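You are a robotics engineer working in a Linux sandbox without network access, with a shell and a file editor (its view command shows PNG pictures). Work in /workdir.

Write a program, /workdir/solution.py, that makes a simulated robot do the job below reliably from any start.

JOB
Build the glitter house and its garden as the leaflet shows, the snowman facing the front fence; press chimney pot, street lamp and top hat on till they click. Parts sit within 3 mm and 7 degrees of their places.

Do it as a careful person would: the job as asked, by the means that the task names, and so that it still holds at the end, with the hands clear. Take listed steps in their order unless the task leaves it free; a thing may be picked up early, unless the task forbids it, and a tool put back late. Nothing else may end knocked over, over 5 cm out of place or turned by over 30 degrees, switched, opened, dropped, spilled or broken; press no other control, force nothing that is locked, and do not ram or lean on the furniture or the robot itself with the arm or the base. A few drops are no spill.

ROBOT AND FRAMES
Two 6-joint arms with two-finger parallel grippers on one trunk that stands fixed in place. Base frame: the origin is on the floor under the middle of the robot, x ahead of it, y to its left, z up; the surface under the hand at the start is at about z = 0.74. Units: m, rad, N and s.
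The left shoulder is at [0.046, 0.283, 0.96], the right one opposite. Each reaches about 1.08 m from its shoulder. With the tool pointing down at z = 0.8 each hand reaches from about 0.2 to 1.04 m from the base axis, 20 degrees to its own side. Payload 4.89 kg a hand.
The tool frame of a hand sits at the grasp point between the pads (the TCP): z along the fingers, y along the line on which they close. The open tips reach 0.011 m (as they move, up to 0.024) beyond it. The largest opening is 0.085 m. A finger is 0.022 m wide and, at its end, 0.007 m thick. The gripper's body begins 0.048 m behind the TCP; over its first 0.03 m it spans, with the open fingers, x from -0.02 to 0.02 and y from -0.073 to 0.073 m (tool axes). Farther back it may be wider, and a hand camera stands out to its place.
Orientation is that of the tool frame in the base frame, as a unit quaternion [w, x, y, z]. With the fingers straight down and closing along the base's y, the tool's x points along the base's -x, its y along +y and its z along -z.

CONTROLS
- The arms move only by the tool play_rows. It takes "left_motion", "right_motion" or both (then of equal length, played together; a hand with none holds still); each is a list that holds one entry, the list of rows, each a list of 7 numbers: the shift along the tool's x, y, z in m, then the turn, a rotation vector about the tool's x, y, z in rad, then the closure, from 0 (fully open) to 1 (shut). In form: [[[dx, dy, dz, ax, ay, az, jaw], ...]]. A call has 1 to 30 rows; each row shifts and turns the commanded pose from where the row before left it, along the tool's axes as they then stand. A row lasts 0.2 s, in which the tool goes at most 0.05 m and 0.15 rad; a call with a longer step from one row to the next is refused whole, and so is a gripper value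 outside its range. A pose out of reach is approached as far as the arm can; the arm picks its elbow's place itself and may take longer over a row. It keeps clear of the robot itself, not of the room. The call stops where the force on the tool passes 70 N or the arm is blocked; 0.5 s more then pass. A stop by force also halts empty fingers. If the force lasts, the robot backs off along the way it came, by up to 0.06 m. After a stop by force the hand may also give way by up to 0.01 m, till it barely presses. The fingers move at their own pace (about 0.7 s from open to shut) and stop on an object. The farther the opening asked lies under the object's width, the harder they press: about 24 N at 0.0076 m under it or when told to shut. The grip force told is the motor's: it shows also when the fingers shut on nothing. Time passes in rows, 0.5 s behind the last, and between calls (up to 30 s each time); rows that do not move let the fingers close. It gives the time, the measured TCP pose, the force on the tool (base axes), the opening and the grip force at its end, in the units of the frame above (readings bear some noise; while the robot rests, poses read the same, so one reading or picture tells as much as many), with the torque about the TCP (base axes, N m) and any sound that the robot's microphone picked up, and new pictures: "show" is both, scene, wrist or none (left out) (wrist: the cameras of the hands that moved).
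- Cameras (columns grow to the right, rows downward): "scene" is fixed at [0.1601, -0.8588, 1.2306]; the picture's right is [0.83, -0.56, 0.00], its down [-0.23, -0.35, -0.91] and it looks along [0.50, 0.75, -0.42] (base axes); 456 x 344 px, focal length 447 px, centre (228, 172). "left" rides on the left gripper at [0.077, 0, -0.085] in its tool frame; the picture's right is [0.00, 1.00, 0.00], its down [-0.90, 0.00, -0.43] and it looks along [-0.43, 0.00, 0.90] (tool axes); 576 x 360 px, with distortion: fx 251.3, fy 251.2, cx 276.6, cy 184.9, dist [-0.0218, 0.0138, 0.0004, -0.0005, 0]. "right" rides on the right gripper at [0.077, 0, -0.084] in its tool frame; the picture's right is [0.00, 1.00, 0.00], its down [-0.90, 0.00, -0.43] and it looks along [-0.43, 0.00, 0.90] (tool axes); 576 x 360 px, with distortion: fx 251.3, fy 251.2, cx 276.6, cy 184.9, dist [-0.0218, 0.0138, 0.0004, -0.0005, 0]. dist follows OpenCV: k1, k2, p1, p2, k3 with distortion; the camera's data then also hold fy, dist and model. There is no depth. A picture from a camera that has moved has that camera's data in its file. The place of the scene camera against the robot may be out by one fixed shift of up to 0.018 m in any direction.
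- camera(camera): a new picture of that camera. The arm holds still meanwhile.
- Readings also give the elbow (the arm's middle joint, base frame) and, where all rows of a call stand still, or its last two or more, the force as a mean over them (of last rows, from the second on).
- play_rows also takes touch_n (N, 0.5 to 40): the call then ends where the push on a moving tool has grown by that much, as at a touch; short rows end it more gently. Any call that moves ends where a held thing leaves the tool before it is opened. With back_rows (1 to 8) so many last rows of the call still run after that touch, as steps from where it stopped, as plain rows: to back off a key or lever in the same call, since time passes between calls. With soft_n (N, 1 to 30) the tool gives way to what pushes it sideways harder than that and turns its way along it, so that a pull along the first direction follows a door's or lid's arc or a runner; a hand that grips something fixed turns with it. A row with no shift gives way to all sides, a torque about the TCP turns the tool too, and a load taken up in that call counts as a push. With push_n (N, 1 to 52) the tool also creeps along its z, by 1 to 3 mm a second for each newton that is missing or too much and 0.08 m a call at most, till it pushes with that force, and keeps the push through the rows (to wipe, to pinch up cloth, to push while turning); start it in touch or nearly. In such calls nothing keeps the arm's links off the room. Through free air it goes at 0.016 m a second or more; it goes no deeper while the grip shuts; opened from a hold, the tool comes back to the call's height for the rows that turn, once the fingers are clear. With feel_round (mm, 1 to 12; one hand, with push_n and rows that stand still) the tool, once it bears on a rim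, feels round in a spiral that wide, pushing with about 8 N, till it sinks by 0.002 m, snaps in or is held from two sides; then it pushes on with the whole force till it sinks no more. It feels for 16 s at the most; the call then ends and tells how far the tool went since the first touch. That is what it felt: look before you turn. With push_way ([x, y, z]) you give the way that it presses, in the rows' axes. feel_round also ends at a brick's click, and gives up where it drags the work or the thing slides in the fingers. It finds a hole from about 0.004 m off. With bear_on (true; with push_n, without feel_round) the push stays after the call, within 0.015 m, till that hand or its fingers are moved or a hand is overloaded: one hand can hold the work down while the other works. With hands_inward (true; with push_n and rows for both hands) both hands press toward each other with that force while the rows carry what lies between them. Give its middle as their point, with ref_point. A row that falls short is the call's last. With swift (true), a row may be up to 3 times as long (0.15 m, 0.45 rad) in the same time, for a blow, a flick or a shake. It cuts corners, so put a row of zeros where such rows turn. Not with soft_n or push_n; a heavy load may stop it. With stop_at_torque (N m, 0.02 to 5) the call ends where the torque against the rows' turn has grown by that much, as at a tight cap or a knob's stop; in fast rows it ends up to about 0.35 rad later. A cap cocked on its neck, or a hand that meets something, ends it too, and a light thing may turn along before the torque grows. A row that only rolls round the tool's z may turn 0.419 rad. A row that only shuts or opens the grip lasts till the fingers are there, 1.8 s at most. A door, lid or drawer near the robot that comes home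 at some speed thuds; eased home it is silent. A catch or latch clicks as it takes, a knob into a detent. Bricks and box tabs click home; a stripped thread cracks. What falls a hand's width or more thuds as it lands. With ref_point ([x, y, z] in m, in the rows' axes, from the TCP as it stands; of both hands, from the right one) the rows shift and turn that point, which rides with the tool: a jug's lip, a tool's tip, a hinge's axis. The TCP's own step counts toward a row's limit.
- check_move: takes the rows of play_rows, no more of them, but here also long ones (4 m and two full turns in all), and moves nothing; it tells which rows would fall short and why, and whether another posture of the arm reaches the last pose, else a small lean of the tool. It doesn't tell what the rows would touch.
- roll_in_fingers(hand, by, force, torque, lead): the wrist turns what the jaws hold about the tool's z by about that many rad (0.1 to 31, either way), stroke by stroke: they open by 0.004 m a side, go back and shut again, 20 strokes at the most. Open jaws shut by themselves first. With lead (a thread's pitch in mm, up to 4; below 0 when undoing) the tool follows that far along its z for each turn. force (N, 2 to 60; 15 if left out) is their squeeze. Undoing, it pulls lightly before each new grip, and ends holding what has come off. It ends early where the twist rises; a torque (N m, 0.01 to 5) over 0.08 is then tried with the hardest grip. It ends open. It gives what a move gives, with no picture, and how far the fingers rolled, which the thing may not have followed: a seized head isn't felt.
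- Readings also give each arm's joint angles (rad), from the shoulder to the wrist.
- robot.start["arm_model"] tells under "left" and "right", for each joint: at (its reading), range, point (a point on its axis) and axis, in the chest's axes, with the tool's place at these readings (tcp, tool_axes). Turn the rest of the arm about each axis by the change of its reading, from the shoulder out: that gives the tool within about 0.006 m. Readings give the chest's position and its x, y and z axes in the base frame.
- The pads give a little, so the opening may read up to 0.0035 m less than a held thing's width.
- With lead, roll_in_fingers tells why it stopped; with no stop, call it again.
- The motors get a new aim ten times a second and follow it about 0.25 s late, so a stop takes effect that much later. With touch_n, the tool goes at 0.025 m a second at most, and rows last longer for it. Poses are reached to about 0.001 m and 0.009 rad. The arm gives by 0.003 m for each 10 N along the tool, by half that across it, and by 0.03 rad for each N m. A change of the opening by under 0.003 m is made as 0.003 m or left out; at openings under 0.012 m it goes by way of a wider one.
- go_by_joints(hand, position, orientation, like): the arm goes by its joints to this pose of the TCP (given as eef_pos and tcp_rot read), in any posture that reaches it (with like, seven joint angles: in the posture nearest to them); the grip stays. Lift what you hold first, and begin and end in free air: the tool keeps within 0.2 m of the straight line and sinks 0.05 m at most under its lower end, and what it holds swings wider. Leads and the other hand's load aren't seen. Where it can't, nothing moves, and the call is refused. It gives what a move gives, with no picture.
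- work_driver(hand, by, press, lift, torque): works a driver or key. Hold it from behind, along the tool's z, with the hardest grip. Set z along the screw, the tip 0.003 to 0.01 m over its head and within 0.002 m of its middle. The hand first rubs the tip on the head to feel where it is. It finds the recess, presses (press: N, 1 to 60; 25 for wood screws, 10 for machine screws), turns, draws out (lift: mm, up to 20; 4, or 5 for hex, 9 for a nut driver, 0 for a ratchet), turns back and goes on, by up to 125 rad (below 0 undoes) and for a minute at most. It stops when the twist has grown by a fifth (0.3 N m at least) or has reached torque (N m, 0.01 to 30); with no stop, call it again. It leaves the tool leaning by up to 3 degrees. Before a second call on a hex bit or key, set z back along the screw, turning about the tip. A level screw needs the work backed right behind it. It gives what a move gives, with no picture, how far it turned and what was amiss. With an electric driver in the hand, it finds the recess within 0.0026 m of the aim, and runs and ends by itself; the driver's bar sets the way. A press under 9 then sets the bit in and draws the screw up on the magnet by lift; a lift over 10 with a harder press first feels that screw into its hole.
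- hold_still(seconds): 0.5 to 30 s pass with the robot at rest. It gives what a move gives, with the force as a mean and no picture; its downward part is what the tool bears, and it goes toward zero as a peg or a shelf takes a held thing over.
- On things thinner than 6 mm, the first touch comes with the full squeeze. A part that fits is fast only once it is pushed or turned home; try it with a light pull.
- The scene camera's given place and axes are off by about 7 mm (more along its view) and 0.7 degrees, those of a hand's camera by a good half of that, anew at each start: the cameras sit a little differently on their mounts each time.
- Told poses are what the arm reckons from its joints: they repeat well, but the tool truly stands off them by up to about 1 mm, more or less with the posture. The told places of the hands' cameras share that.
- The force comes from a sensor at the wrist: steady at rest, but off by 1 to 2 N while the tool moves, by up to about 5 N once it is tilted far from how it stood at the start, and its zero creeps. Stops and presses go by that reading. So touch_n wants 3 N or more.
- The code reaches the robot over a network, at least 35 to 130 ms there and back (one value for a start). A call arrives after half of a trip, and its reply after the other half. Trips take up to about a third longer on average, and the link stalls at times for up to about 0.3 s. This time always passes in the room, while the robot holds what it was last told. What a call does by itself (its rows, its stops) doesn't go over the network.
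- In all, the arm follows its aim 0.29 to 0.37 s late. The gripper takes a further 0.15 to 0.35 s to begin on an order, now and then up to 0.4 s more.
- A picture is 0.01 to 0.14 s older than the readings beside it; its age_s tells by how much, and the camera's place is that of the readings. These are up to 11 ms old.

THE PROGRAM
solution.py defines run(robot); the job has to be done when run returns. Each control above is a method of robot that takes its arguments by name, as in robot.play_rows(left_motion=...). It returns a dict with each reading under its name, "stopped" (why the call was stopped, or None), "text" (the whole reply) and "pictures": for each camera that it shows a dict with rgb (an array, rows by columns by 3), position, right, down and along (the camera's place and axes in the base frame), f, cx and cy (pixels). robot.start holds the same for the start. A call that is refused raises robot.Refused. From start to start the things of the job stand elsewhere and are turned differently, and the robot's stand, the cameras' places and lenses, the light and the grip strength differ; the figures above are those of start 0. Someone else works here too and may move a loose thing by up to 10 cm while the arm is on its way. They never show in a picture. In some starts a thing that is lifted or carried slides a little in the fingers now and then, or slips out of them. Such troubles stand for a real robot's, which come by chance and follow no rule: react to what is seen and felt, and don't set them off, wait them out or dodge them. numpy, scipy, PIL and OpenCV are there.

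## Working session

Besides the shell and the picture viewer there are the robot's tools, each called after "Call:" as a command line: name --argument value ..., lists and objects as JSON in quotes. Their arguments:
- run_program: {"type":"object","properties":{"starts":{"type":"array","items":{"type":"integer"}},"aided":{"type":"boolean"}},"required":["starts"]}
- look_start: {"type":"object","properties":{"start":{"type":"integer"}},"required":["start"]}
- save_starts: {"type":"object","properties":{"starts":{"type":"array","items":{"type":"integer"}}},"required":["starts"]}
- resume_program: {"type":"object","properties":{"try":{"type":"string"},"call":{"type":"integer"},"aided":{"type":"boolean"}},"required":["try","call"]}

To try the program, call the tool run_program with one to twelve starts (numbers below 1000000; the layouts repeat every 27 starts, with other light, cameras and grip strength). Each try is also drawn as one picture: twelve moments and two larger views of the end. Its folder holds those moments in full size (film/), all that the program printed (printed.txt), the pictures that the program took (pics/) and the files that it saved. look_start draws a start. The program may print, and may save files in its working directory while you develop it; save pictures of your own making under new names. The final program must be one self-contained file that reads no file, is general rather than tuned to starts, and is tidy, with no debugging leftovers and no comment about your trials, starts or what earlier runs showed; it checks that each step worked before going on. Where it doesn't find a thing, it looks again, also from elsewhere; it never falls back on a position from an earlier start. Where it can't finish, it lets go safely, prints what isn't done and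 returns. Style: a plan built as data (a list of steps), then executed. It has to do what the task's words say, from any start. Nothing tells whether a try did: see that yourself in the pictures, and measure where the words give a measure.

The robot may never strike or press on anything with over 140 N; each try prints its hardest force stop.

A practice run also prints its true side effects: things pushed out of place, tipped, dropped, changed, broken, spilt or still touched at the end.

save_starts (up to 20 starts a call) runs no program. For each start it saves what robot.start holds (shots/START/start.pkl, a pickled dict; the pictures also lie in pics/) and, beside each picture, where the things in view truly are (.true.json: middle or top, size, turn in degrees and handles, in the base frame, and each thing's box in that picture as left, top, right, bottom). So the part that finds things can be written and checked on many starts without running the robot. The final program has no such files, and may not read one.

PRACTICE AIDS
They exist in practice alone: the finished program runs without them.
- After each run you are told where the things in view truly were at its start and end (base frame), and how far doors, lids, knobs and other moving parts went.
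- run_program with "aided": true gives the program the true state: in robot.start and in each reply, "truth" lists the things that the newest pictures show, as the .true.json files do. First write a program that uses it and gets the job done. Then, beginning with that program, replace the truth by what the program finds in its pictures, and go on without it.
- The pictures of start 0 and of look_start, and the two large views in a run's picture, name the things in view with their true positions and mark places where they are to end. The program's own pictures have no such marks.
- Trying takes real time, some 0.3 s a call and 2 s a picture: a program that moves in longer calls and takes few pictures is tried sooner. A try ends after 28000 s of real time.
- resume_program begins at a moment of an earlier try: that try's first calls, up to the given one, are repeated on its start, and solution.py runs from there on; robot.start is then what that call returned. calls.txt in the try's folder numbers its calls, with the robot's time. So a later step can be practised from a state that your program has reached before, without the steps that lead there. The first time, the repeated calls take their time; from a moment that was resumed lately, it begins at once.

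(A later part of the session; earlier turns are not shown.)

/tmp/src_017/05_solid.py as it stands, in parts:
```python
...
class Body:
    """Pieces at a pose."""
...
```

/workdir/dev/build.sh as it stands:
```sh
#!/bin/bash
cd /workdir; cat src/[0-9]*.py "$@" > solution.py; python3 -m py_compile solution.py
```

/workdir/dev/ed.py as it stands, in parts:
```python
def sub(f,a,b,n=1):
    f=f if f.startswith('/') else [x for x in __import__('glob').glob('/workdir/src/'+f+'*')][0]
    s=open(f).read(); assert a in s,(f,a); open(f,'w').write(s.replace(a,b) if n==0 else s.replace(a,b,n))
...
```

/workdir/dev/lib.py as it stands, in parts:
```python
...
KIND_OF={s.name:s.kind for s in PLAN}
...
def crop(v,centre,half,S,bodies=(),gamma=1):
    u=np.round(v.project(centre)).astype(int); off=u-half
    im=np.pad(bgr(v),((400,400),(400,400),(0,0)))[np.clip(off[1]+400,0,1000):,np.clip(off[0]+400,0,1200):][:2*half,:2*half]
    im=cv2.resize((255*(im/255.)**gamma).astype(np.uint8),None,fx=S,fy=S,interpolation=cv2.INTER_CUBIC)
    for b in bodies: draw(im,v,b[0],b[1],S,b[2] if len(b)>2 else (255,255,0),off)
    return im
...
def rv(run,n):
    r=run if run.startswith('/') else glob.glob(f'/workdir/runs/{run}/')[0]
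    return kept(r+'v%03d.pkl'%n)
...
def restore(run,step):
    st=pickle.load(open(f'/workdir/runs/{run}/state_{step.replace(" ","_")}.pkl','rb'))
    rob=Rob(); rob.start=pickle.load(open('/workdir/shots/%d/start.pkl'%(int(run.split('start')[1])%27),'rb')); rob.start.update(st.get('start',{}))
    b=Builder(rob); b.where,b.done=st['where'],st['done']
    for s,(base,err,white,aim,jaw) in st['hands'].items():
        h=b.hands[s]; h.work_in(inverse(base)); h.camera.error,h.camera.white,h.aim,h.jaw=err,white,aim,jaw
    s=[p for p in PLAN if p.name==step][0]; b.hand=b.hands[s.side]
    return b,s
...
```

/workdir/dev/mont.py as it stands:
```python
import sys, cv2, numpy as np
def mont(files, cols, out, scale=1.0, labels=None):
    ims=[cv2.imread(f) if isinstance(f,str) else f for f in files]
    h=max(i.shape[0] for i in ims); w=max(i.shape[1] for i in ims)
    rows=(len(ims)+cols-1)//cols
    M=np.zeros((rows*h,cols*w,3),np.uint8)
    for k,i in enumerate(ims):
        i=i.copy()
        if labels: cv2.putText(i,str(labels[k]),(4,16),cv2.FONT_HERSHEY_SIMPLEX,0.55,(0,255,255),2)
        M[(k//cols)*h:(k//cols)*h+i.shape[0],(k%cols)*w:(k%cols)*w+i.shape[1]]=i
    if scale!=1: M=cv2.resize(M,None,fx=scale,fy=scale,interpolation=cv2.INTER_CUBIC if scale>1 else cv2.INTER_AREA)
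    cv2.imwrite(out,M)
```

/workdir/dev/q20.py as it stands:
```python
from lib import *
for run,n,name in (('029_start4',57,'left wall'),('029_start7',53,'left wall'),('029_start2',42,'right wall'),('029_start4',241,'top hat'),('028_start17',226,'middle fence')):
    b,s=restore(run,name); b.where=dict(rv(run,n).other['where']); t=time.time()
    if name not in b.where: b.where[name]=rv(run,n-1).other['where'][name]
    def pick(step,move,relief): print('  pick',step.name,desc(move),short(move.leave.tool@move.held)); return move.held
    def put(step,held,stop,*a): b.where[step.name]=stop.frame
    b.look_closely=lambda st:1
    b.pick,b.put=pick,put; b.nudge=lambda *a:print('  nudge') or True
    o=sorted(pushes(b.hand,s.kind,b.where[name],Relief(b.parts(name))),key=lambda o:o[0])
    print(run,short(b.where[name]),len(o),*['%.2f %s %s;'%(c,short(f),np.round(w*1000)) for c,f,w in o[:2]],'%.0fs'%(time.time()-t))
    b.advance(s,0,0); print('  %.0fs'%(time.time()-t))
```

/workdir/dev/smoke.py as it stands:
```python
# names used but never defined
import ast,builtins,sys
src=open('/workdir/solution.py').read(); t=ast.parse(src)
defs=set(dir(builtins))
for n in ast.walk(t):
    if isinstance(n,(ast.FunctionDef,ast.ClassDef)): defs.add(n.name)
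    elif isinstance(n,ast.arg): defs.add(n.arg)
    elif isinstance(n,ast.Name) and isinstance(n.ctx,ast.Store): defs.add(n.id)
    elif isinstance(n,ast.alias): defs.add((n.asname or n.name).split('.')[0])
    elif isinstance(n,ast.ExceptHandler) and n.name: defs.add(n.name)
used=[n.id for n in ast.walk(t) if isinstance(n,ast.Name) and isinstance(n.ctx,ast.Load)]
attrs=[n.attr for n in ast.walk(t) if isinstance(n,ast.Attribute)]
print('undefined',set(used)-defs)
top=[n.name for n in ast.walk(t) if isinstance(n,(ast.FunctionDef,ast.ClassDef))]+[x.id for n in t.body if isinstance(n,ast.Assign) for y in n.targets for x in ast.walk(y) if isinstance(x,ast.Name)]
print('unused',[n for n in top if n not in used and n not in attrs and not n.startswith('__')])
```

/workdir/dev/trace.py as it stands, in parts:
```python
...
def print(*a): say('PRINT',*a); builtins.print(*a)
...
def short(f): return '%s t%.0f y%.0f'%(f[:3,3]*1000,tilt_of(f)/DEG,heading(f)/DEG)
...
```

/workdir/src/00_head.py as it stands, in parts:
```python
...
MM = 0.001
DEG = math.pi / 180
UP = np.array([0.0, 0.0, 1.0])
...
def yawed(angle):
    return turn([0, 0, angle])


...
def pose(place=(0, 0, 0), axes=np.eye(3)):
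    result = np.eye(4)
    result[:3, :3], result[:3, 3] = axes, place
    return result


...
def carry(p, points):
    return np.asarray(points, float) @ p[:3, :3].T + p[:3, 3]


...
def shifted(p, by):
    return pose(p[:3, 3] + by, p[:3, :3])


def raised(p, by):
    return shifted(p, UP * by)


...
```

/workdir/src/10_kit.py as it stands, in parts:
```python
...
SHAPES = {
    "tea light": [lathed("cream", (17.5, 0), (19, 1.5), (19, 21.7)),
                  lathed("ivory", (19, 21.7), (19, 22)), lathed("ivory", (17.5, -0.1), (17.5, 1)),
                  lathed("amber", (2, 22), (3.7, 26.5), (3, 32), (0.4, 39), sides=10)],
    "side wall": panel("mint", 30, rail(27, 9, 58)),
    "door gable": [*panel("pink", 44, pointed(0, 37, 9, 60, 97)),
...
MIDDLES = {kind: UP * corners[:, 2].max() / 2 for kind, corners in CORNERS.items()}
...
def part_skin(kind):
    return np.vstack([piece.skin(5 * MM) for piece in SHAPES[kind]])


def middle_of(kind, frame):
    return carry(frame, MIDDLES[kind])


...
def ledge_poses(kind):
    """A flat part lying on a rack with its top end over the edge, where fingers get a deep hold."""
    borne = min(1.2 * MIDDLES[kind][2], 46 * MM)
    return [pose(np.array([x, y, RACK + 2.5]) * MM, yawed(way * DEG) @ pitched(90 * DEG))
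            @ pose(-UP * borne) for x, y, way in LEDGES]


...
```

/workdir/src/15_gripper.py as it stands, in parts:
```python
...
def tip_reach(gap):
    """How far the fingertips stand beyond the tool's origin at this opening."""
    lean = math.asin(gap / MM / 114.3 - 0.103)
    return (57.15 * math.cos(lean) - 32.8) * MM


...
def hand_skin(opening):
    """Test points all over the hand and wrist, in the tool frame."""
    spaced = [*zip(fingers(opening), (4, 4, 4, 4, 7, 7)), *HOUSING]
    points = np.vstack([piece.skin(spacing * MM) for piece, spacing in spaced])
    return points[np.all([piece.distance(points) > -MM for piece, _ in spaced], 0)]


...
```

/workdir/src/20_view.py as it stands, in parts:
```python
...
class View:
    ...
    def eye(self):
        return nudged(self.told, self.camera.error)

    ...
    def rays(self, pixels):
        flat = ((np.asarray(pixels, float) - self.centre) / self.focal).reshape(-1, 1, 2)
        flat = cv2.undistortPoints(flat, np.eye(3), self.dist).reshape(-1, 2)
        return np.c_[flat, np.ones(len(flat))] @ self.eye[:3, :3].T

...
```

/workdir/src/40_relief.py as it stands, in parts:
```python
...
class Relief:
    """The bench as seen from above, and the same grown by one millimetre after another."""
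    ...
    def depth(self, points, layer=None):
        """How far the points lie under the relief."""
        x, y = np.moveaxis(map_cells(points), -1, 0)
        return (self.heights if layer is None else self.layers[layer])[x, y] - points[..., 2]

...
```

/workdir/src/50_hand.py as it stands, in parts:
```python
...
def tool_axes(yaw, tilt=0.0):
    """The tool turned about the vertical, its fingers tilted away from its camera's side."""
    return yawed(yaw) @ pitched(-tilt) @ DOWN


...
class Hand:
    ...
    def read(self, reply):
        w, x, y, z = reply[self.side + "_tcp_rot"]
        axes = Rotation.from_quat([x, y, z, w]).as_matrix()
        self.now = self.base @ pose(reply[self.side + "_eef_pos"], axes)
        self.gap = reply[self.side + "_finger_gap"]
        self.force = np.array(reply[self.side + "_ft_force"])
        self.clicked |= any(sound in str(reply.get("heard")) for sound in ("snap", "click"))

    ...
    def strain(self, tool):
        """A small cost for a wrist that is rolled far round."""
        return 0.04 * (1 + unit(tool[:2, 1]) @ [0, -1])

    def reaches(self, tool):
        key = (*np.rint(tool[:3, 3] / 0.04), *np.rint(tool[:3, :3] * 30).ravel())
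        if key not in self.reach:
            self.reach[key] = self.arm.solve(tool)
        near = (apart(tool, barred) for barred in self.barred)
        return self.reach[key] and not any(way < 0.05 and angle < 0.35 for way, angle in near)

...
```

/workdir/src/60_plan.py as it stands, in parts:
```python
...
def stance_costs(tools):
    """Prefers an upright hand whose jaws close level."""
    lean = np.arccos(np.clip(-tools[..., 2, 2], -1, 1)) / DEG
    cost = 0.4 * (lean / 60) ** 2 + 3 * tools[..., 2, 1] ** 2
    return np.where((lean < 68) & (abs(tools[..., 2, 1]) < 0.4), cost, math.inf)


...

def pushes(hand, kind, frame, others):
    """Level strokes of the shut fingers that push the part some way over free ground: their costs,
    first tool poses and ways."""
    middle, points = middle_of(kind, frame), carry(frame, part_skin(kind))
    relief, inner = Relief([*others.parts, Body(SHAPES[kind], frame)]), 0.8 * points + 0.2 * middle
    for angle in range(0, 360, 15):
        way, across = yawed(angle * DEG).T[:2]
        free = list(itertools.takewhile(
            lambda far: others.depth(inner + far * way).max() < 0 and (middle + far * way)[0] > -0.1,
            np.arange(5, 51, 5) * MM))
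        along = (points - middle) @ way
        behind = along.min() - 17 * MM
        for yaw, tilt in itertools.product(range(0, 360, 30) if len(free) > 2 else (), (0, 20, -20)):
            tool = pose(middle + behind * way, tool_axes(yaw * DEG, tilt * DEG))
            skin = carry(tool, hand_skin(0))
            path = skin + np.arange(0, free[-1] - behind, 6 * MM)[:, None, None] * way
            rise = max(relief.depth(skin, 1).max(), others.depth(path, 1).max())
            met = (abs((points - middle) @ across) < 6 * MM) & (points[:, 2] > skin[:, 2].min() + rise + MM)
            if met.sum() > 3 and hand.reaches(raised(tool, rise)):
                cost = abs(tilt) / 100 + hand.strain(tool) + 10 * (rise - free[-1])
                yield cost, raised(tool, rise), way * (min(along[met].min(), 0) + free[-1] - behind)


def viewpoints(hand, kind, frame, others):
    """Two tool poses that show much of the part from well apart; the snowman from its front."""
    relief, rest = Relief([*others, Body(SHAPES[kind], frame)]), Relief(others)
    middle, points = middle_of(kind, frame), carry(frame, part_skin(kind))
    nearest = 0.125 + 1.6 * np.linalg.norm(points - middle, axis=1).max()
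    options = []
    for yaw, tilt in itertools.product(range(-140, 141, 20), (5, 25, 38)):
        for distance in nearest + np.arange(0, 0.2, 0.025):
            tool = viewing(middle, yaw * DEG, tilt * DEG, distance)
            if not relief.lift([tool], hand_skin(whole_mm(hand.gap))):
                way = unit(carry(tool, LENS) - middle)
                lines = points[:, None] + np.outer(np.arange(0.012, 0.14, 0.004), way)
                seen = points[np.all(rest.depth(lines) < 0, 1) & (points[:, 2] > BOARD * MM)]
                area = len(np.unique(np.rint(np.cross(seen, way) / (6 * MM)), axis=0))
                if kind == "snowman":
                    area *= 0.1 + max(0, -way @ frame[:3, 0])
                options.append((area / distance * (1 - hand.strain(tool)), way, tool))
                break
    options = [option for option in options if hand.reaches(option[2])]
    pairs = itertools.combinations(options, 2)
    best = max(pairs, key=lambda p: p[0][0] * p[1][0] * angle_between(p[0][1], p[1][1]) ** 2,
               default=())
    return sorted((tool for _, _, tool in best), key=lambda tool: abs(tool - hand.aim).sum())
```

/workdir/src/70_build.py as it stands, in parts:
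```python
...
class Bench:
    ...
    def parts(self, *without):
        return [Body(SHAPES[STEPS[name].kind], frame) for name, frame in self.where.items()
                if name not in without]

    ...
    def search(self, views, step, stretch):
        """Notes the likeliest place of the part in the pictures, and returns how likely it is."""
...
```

```bash
cd /workdir/dev && cat > r1.py <<'E'
from bench import *
def centre_y(vs): return np.mean([ (v.eye[:3,3]+v.rays(np.array([[v.centre[0],v.centre[1]-0.25*v.focal[1]]]))[0]*0.32)[1] for v in vs])
def offline(run,n,name,k=4,x1=0.16):
    b,s=restore(run,name); vs=[rv(run,n+i) for i in range(k)]; y=centre_y(vs)
    b.where=dict(vs[0].other['where']); b.done=vs[0].other['done']; b.where.pop(name,None)
    t=time.time(); sc=b.search(vs,s,((-0.148,x1),(y-0.28,y+0.26)))
    print(run,n,name,'y%.2f'%y,'%.2f'%sc,short(b.where[name]) if name in b.where else None,'%.0fs'%(time.time()-t),flush=True)
if __name__=='__main__':
    for a in (('029_start20',6,'tea light'),('029_start20',10,'tea light'),('029_start20',59,'tea light'),('029_start20',77,'tea light'),('029_start15',29,'tea light'),('029_start15',45,'tea light'),('029_start15',52,'tea light'),('029_start20',293,'snowman'),('029_start20',311,'snowman'),('029_start7',255,'gate'),('029_start7',279,'gate')): offline(*a)
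E
./py r1.py; grep -n "tea light" ../runs/029_start20/log.txt | head -20;  grep -n "tea light" ../runs/029_start15/log.txt | head -24
```

```text
029_start20 6 tea light y-0.28 0.51 [ -59.2 -202.1  -13.3] t0 y0 10s
029_start20 10 tea light y-0.23 0.59 [ -59.5 -202.1  -13.3] t0 y-42 10s
029_start20 59 tea light y0.00 0.53 [ -45.4 -169.6  -13.3] t0 y101 8s
029_start20 77 tea light y0.06 0.37 [ -67.  -171.4   18.9] t131 y74 7s
029_start15 29 tea light y-0.30 0.30 [ -39.3 -174.9   12.4] t138 y-100 7s
029_start15 45 tea light y-0.02 0.23 [ -35.8 -167.1   16.6] t139 y80 9s
029_start15 52 tea light y0.08 0.31 [ -35.2 -164.5    9.6] t104 y87 6s
029_start20 293 snowman y0.26 0.30 [113.5 265.   -0.1] t90 y90 9s
029_start20 311 snowman y0.38 0.22 [100.7 268.2   0. ] t90 y-76 10s
029_start7 255 gate y0.16 0.72 [-64.5 193.5  -4.7] t24 y-176 3s
029_start7 279 gate y0.32 0.71 [-64.7 194.   -5. ] t24 y-177 8s
8:[23 46 220] search v6 tea light 0.14 None
11:[30 92 292] search v10 tea light 0.31 [ -59.3 -202.1  -13.2] t0 y-1
12:[35 111 309] close v13 tea light 0.51 [ -59.7 -202.1  -12.9] t0 y-3 err [-0.7 -0.3 -1. ] tilt 0.0/0.0
37:[109 475 942] == STEP tea light
38:[117 525 976] close v48 tea light 0.62 [ -59.3 -202.   -12.9] t0 y1 err [-0.4 -0.1 -1. ] tilt 0.0/0.0
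41:[129 548 998] SLIP tea light [ -37.1 -150.5   59.8] t180 y-156 
43:[131 551 1000] PRINT tea light: the part left the right hand
44:[139 563 1018] search v52 tea light 0.17 [-110.5  166.7    3.3] t64 y160
45:[144 582 1034] close v55 tea light NONE
46:[144 582 1040] search v52 tea light 0.17 [-125.9  166.2    4.2] t119 y-39
47:[149 600 1056] close v57 tea light NONE
48:[158 623 1083] search v59 tea light 0.34 [ -45.4 -169.6  -13.2] t0 y1
49:[164 649 1105] close v63 tea light 0.53 [ -45.2 -169.7  -12.9] t0 y-1 err [-0.2  0.1 -1. ] tilt 0.0/0.0
50:[169 661 1115] close v65 tea light 0.48 [ -45.3 -169.7  -12.9] t0 y-2 err [-0.3  0.1 -1. ] tilt 0.0/0.0
55:[181 681 1136] PRINT tea light: the part left the right hand
56:[192 706 1165] search v69 tea light 0.23 [ 241.9 -299.5   -6.3] t63 y0
57:[197 724 1179] close v73 tea light NONE
58:[197 724 1187] search v69 tea light 0.18 [ -57.5 -180.7   12.4] t146 y40
59:[204 746 1204] close v75 tea light NONE
60:[211 763 1223] search v77 tea light 0.22 [-118.   172.1    2.4] t130 y-158
8:[23 48 209] search v6 tea light 0.59 [ -59.8 -201.9  -13.6] t0 y-36
24:[56 166 358] == STEP tea light
25:[64 190 384] close v25 tea light 0.72 [ -59.9 -202.2  -12.9] t0 y-37 err [-0.3 -0.1  0. ] tilt 0.0/0.0
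28:[77 217 413] SLIP tea light [-15.6 -99.   64. ] t180 y176 
30:[79 220 415] PRINT tea light: the part left the right hand
33:[89 242 453] search v29 tea light 0.26 [ -39.  -170.9   10.5] t113 y-100
34:[99 281 493] close v35 tea light 0.33 [ -37.7 -163.1   13.3] t114 y87 err [ 0.1  2.2 -0.2] tilt 114.0/90.0
35:[99 281 506] search v29 tea light 0.26 [ -39.  -170.9   10.5] t113 y-100
36:[104 301 522] close v37 tea light NONE
37:[112 317 549] search v39 tea light 0.25 [ 119.2 -536.6    6. ] t121 y139
38:[116 336 566] close v43 tea light NONE
39:[116 336 585] search v39 tea light 0.01 None
40:[122 356 602] search v45 tea light 0.28 [ -42.4 -173.3    7.7] t139 y-161
41:[127 370 615] close v48 tea light NONE
42:[127 370 617] search v45 tea light 0.25 [ -40.7 -172.     7.7] t139 y39
43:[132 385 632] close v50 tea light NONE
44:[134 392 644] search v52 tea light 0.41 [-120.6  379.7    7.7] t139 y-141
49:[139 404 655] close v52 tea light NONE
50:[139 404 660] search v52 tea light 0.01 None
51:[144 421 674] close v54 tea light 0.31 [ -38.2 -163.2    5.9] t90 y178 err [-0.2  0.4  0.4] tilt 90.0/90.0
54:[160 452 705] inhand v57 tea light 0.71 moved [-0.   0.5  0.4] | prior err [-0.4 -0.2 -0.8] tilt 0.2/1.0 | fit err [-0.4  0.4 -0.4] tilt 0.2/1.0
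56:[172 482 739] close v59 tea light 0.71 [   5.9 -393.8  -12.9] t0 y179 err [0.2 0.2 0. ] tilt 0.0/0.0
59:[184 507 773] inhand v62 tea light 0.54 moved [-0.8  0.3 -0.1] | prior err [-0.2  0.   0.2] tilt 0.2/0.0 | fit err [-1.   0.3  0.2] tilt 0.9/0.0
61:[194 529 797] close v63 tea light 0.61 [40.3 30.6 -9.4] t0 y0 err [ 0.2  0.6 -0.5] tilt 0.0/0.0
```

```bash
cd /workdir/dev && cat vc.py && ./py vc.py 029 4/55 7/51 4/239 2/40
```

```text
# vc.py RUN start/view ... : crops of close looks with the fitted part drawn
from lib import *
import re
ims=[]
for a in sys.argv[2:]:
    s,n=a.split('/'); n=int(n); run='%s_start%s'%(sys.argv[1],s); L=open(f'/workdir/runs/{run}/log.txt').read()
    m=re.search(r'close v%d ([a-z ]+) (\d\.\d\d) \[([^\]]*)\]'%n,L); p=np.array([float(x) for x in m[3].split()])*MM
    f=rv(run,n+2).other['where'].get(m[1]); k=KIND_OF[m[1]]
    ok=f is not None and np.linalg.norm(f[:3,3]-p)<0.002
    col=[crop(rv(run,n+i),middle_of(k,f) if ok else p,70,1,[(SHAPES[k],f)] if ok and i else []) for i in (0,1)]
    cv2.putText(col[0],a,(2,12),0,0.45,(255,0,0),1); ims.append(np.vstack(col)); print(a,m[1],m[2],np.round(p*1000))
cv2.imwrite('/workdir/v/a.png',np.hstack(ims))
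4/55 left wall 0.72 [ 35. 217.   3.]
7/51 left wall 0.66 [ 44. 219.   5.]
4/239 top hat 0.64 [ 118. -313.  -10.]
2/40 right wall 0.75 [62. 71. 19.]
```

```bash
cd /workdir/dev && cat > r2.py <<'E'
from lib import *
ims=[]
for run,n,name in (('029_start4',55,'left wall'),('029_start7',51,'left wall'),('029_start4',239,'top hat')):
    f=rv(run,n+2).other['where'].get(name); k=KIND_OF[name]; print(short(f),f[2,:3].round(2))
    ims.append(np.vstack([crop(rv(run,n+i),middle_of(k,f),100,2,[(SHAPES[k],f)] if i else []) for i in (0,1)]))
cv2.imwrite('/workdir/v/a.png',np.hstack(ims))
E
./py r2.py
```

```text
[ 34.7 216.6   3.2] t40 y167 [-0.46 -0.45  0.77]
[ 43.7 219.2   5.1] t43 y18 [-0.41  0.54  0.73]
[ 118.  -312.6  -10. ] t104 y-157 [-0.97 -0.07 -0.24]
```

View /workdir/v/a.png

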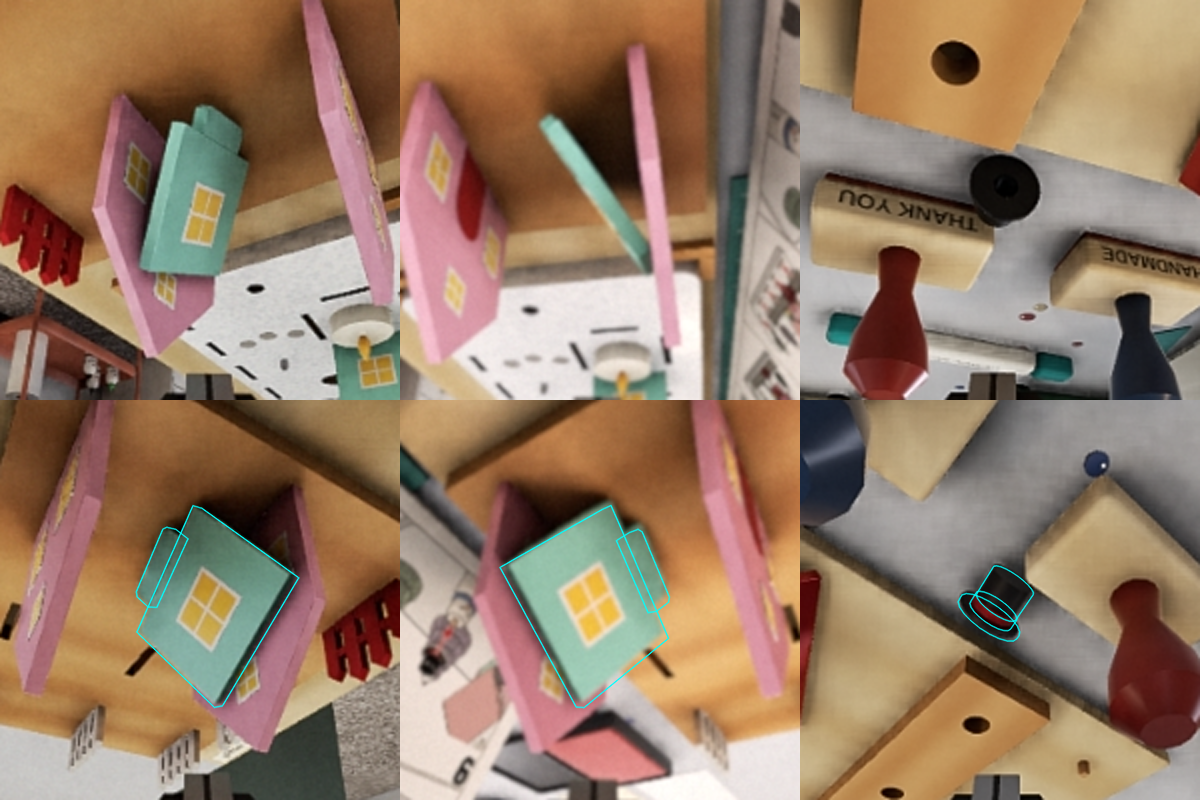

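```bash
cd /workdir/dev && cat > r3.py <<'E'
from lib import *
for run,n,name in (('029_start4',57,'left wall'),('029_start7',53,'left wall'),('029_start4',241,'top hat')):
    b,s=restore(run,name); b.where=dict(rv(run,n).other['where']); kind=s.kind; frame=b.where[name]; others=Relief(b.parts(name)); hand=b.hand
    middle, points = middle_of(kind, frame), carry(frame, part_skin(kind))
    relief, inner = Relief([*others.parts, Body(SHAPES[kind], frame)]), 0.8 * points + 0.2 * middle
    print(run,middle*1000,points.min(0)*1000,points.max(0)*1000)
    for angle in range(0, 360, 30):
        way, across = yawed(angle * DEG).T[:2]
        free = list(itertools.takewhile(lambda far: others.depth(inner + far * way).max() < 0 and (middle + far * way)[0] > -0.1, np.arange(5, 51, 5) * MM))
        along = (points - middle) @ way; behind = along.min() - 17 * MM; rs=[]
        for yaw, tilt in itertools.product(range(0, 360, 30) if len(free) > 2 else (), (0, 20, -20)):
            tool = pose(middle + behind * way, tool_axes(yaw * DEG, tilt * DEG))
            skin = carry(tool, hand_skin(0))
            path = skin + np.arange(0, free[-1] - behind, 6 * MM)[:, None, None] * way
            rise = max(relief.depth(skin, 1).max(), others.depth(path, 1).max())
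            rs.append(skin[:,2].min()+rise)
        print('  ',angle,len(free),rs and round(min(rs)*1000))
E
./py r3.py
```

```text
029_start4 [ 20.178 205.056  25.477] [  2.833 168.858  -4.   ] [ 37.179 237.675  60.974]
   0 7 84
   30 8 84
   60 10 75
   90 0 []
   120 0 []
   150 0 []
   180 0 []
   210 0 []
   240 0 []
   270 0 []
   300 10 69
   330 8 79
029_start7 [ 58.184 205.747  26.362] [ 41.307 168.945  -4.   ] [ 75.329 238.38   63.322]
   0 0 []
   30 0 []
   60 0 []
   90 0 []
   120 10 75
   150 8 84
   180 7 84
   210 8 78
   240 10 67
   270 0 []
   300 0 []
   330 0 []
029_start4 [ 125.69  -311.794  -11.958] [ 114.866 -324.473  -22.   ] [ 135.48  -300.565    1.585]
   0 0 []
   30 0 []
   60 1 []
   90 10 16
   120 6 51
   150 3 58
   180 3 30
   210 3 3
   240 6 1
   270 10 16
   300 1 []
   330 0 []
```

```bash
cd /workdir/dev && cat ed.py && cat > /tmp/e.py <<'E'
from ed import *
s=open('/workdir/src/60_plan.py').read()
a=s.index('def pushes('); b=s.index('def viewpoints(')
new='''def pushes(hand, kind, frame, others):
    """Level strokes of the shut fingers that push the part some way over free ground: their costs,
    first tool poses and ways."""
    middle, points = middle_of(kind, frame), carry(frame, part_skin(kind))
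    relief = Relief([*others.parts, Body(SHAPES[kind], frame)])
    foot = 0.8 * points[points[:, 2] < middle[2]] + 0.2 * middle
    stances = [pose(axes=tool_axes(yaw * DEG, tilt * DEG)) @ pose(-UP * tip_reach(0))
               for yaw in range(0, 360, 30) for tilt in (0, 20, -20)]
    for angle, aside in itertools.product(range(0, 360, 30), np.array([0, 6, -6]) * MM):
        way, across = yawed(angle * DEG).T[:2]
        free = list(itertools.takewhile(
            lambda far: others.depth(foot + far * way).max() < 0 and (middle + far * way)[0] > -0.1,
            np.arange(5, 51, 5) * MM))
        along, beside = (points - middle) @ way, (points - middle) @ across - aside
        behind = along.min() - 17 * MM
        for stance in stances if len(free) > 2 else ():
            tool = shifted(stance, middle + behind * way + aside * across)
            skin = carry(tool, hand_skin(0))
            path = skin + np.arange(0, free[-1] - behind, 6 * MM)[:, None, None] * way
            rise = max(relief.depth(skin, 1).max(), others.depth(path, 1).max())
            met = (abs(beside) < 6 * MM) & (points[:, 2] > skin[:, 2].min() + rise + MM)
            if met.sum() > 3 and hand.reaches(raised(tool, rise)):
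                cost = stance_costs(tool) + hand.strain(tool) + 10 * (rise + abs(aside) - free[-1])
                yield cost, raised(tool, rise), way * (min(along[met].min(), 0) + free[-1] - behind)


'''
open('/workdir/src/60_plan.py','w').write(s[:a]+new+s[b:])
E
./py /tmp/e.py; ./py q20.py
```

```text
def sub(f,a,b,n=1):
    f=f if f.startswith('/') else [x for x in __import__('glob').glob('/workdir/src/'+f+'*')][0]
    s=open(f).read(); assert a in s,(f,a); open(f,'w').write(s.replace(a,b) if n==0 else s.replace(a,b,n))
def between(f,a,b,new):
    f=f if f.startswith('/') else [x for x in __import__('glob').glob('/workdir/src/'+f+'*')][0]
    s=open(f).read(); i=s.index(a); j=s.index(b,i) if b else len(s); open(f,'w').write(s[:i]+new+s[j:])
029_start4 [ 34.7 216.6   3.2] t40 y167 6 -0.66 [ 28.4 151.9  28. ] t160 y180 [ 0. 76.  0.]; -0.66 [ 28.4 254.7  28. ] t160 y180 [ -0. -72.   0.]; 1s
  nudge
  3s
029_start7 [ 43.7 219.2   5.1] t43 y18 8 -0.65 [ 50.  151.9  29.2] t160 y180 [ 0. 77.  0.]; -0.65 [ 50.  255.4  29.2] t160 y180 [ -0. -70.   0.]; 1s
  nudge
  2s
029_start2 [62.  71.4 19.1] t90 y176 651 -0.55 [60.1 -4.9 38.1] t180 y180 [ 0. 68.  0.]; -0.55 [60.1 89.2 38.1] t180 y180 [ -0. -68.   0.]; 2s
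  nudge
  3s
029_start4 [ 118.  -312.6  -10. ] t104 y-157 23 -0.51 [ 117.5 -341.5    5.2] t160 y180 [ 0. 67.  0.]; -0.51 [ 117.5 -283.6    5.2] t160 y180 [ -0. -69.   0.]; 1s
  nudge
  5s
028_start17 [-117.2 -294.8   -8.6] t81 y145 564 -0.56 [-134.7 -294.4   12.5] t180 y180 [70.  0.  0.]; -0.56 [-134.6 -315.4   12.5] t180 y180 [58. 33.  0.]; 2s
  pick middle fence 1.6(0.4/l21/o12>0.5/l59/o16) [-65. 295. -13.] t0 y0
  5s
```

```bash
cd /workdir/dev && ./py - <<'E'
from ed import *
sub('10','min(1.2 * MIDDLES[kind][2], 46 * MM)','min(1.3 * MIDDLES[kind][2], 47 * MM)')
E
cp -r ../src ../bak/src_030; ./build.sh && ./py smoke.py && ./build.sh dev/trace.py
```

```text
undefined set()
unused ['run']
```

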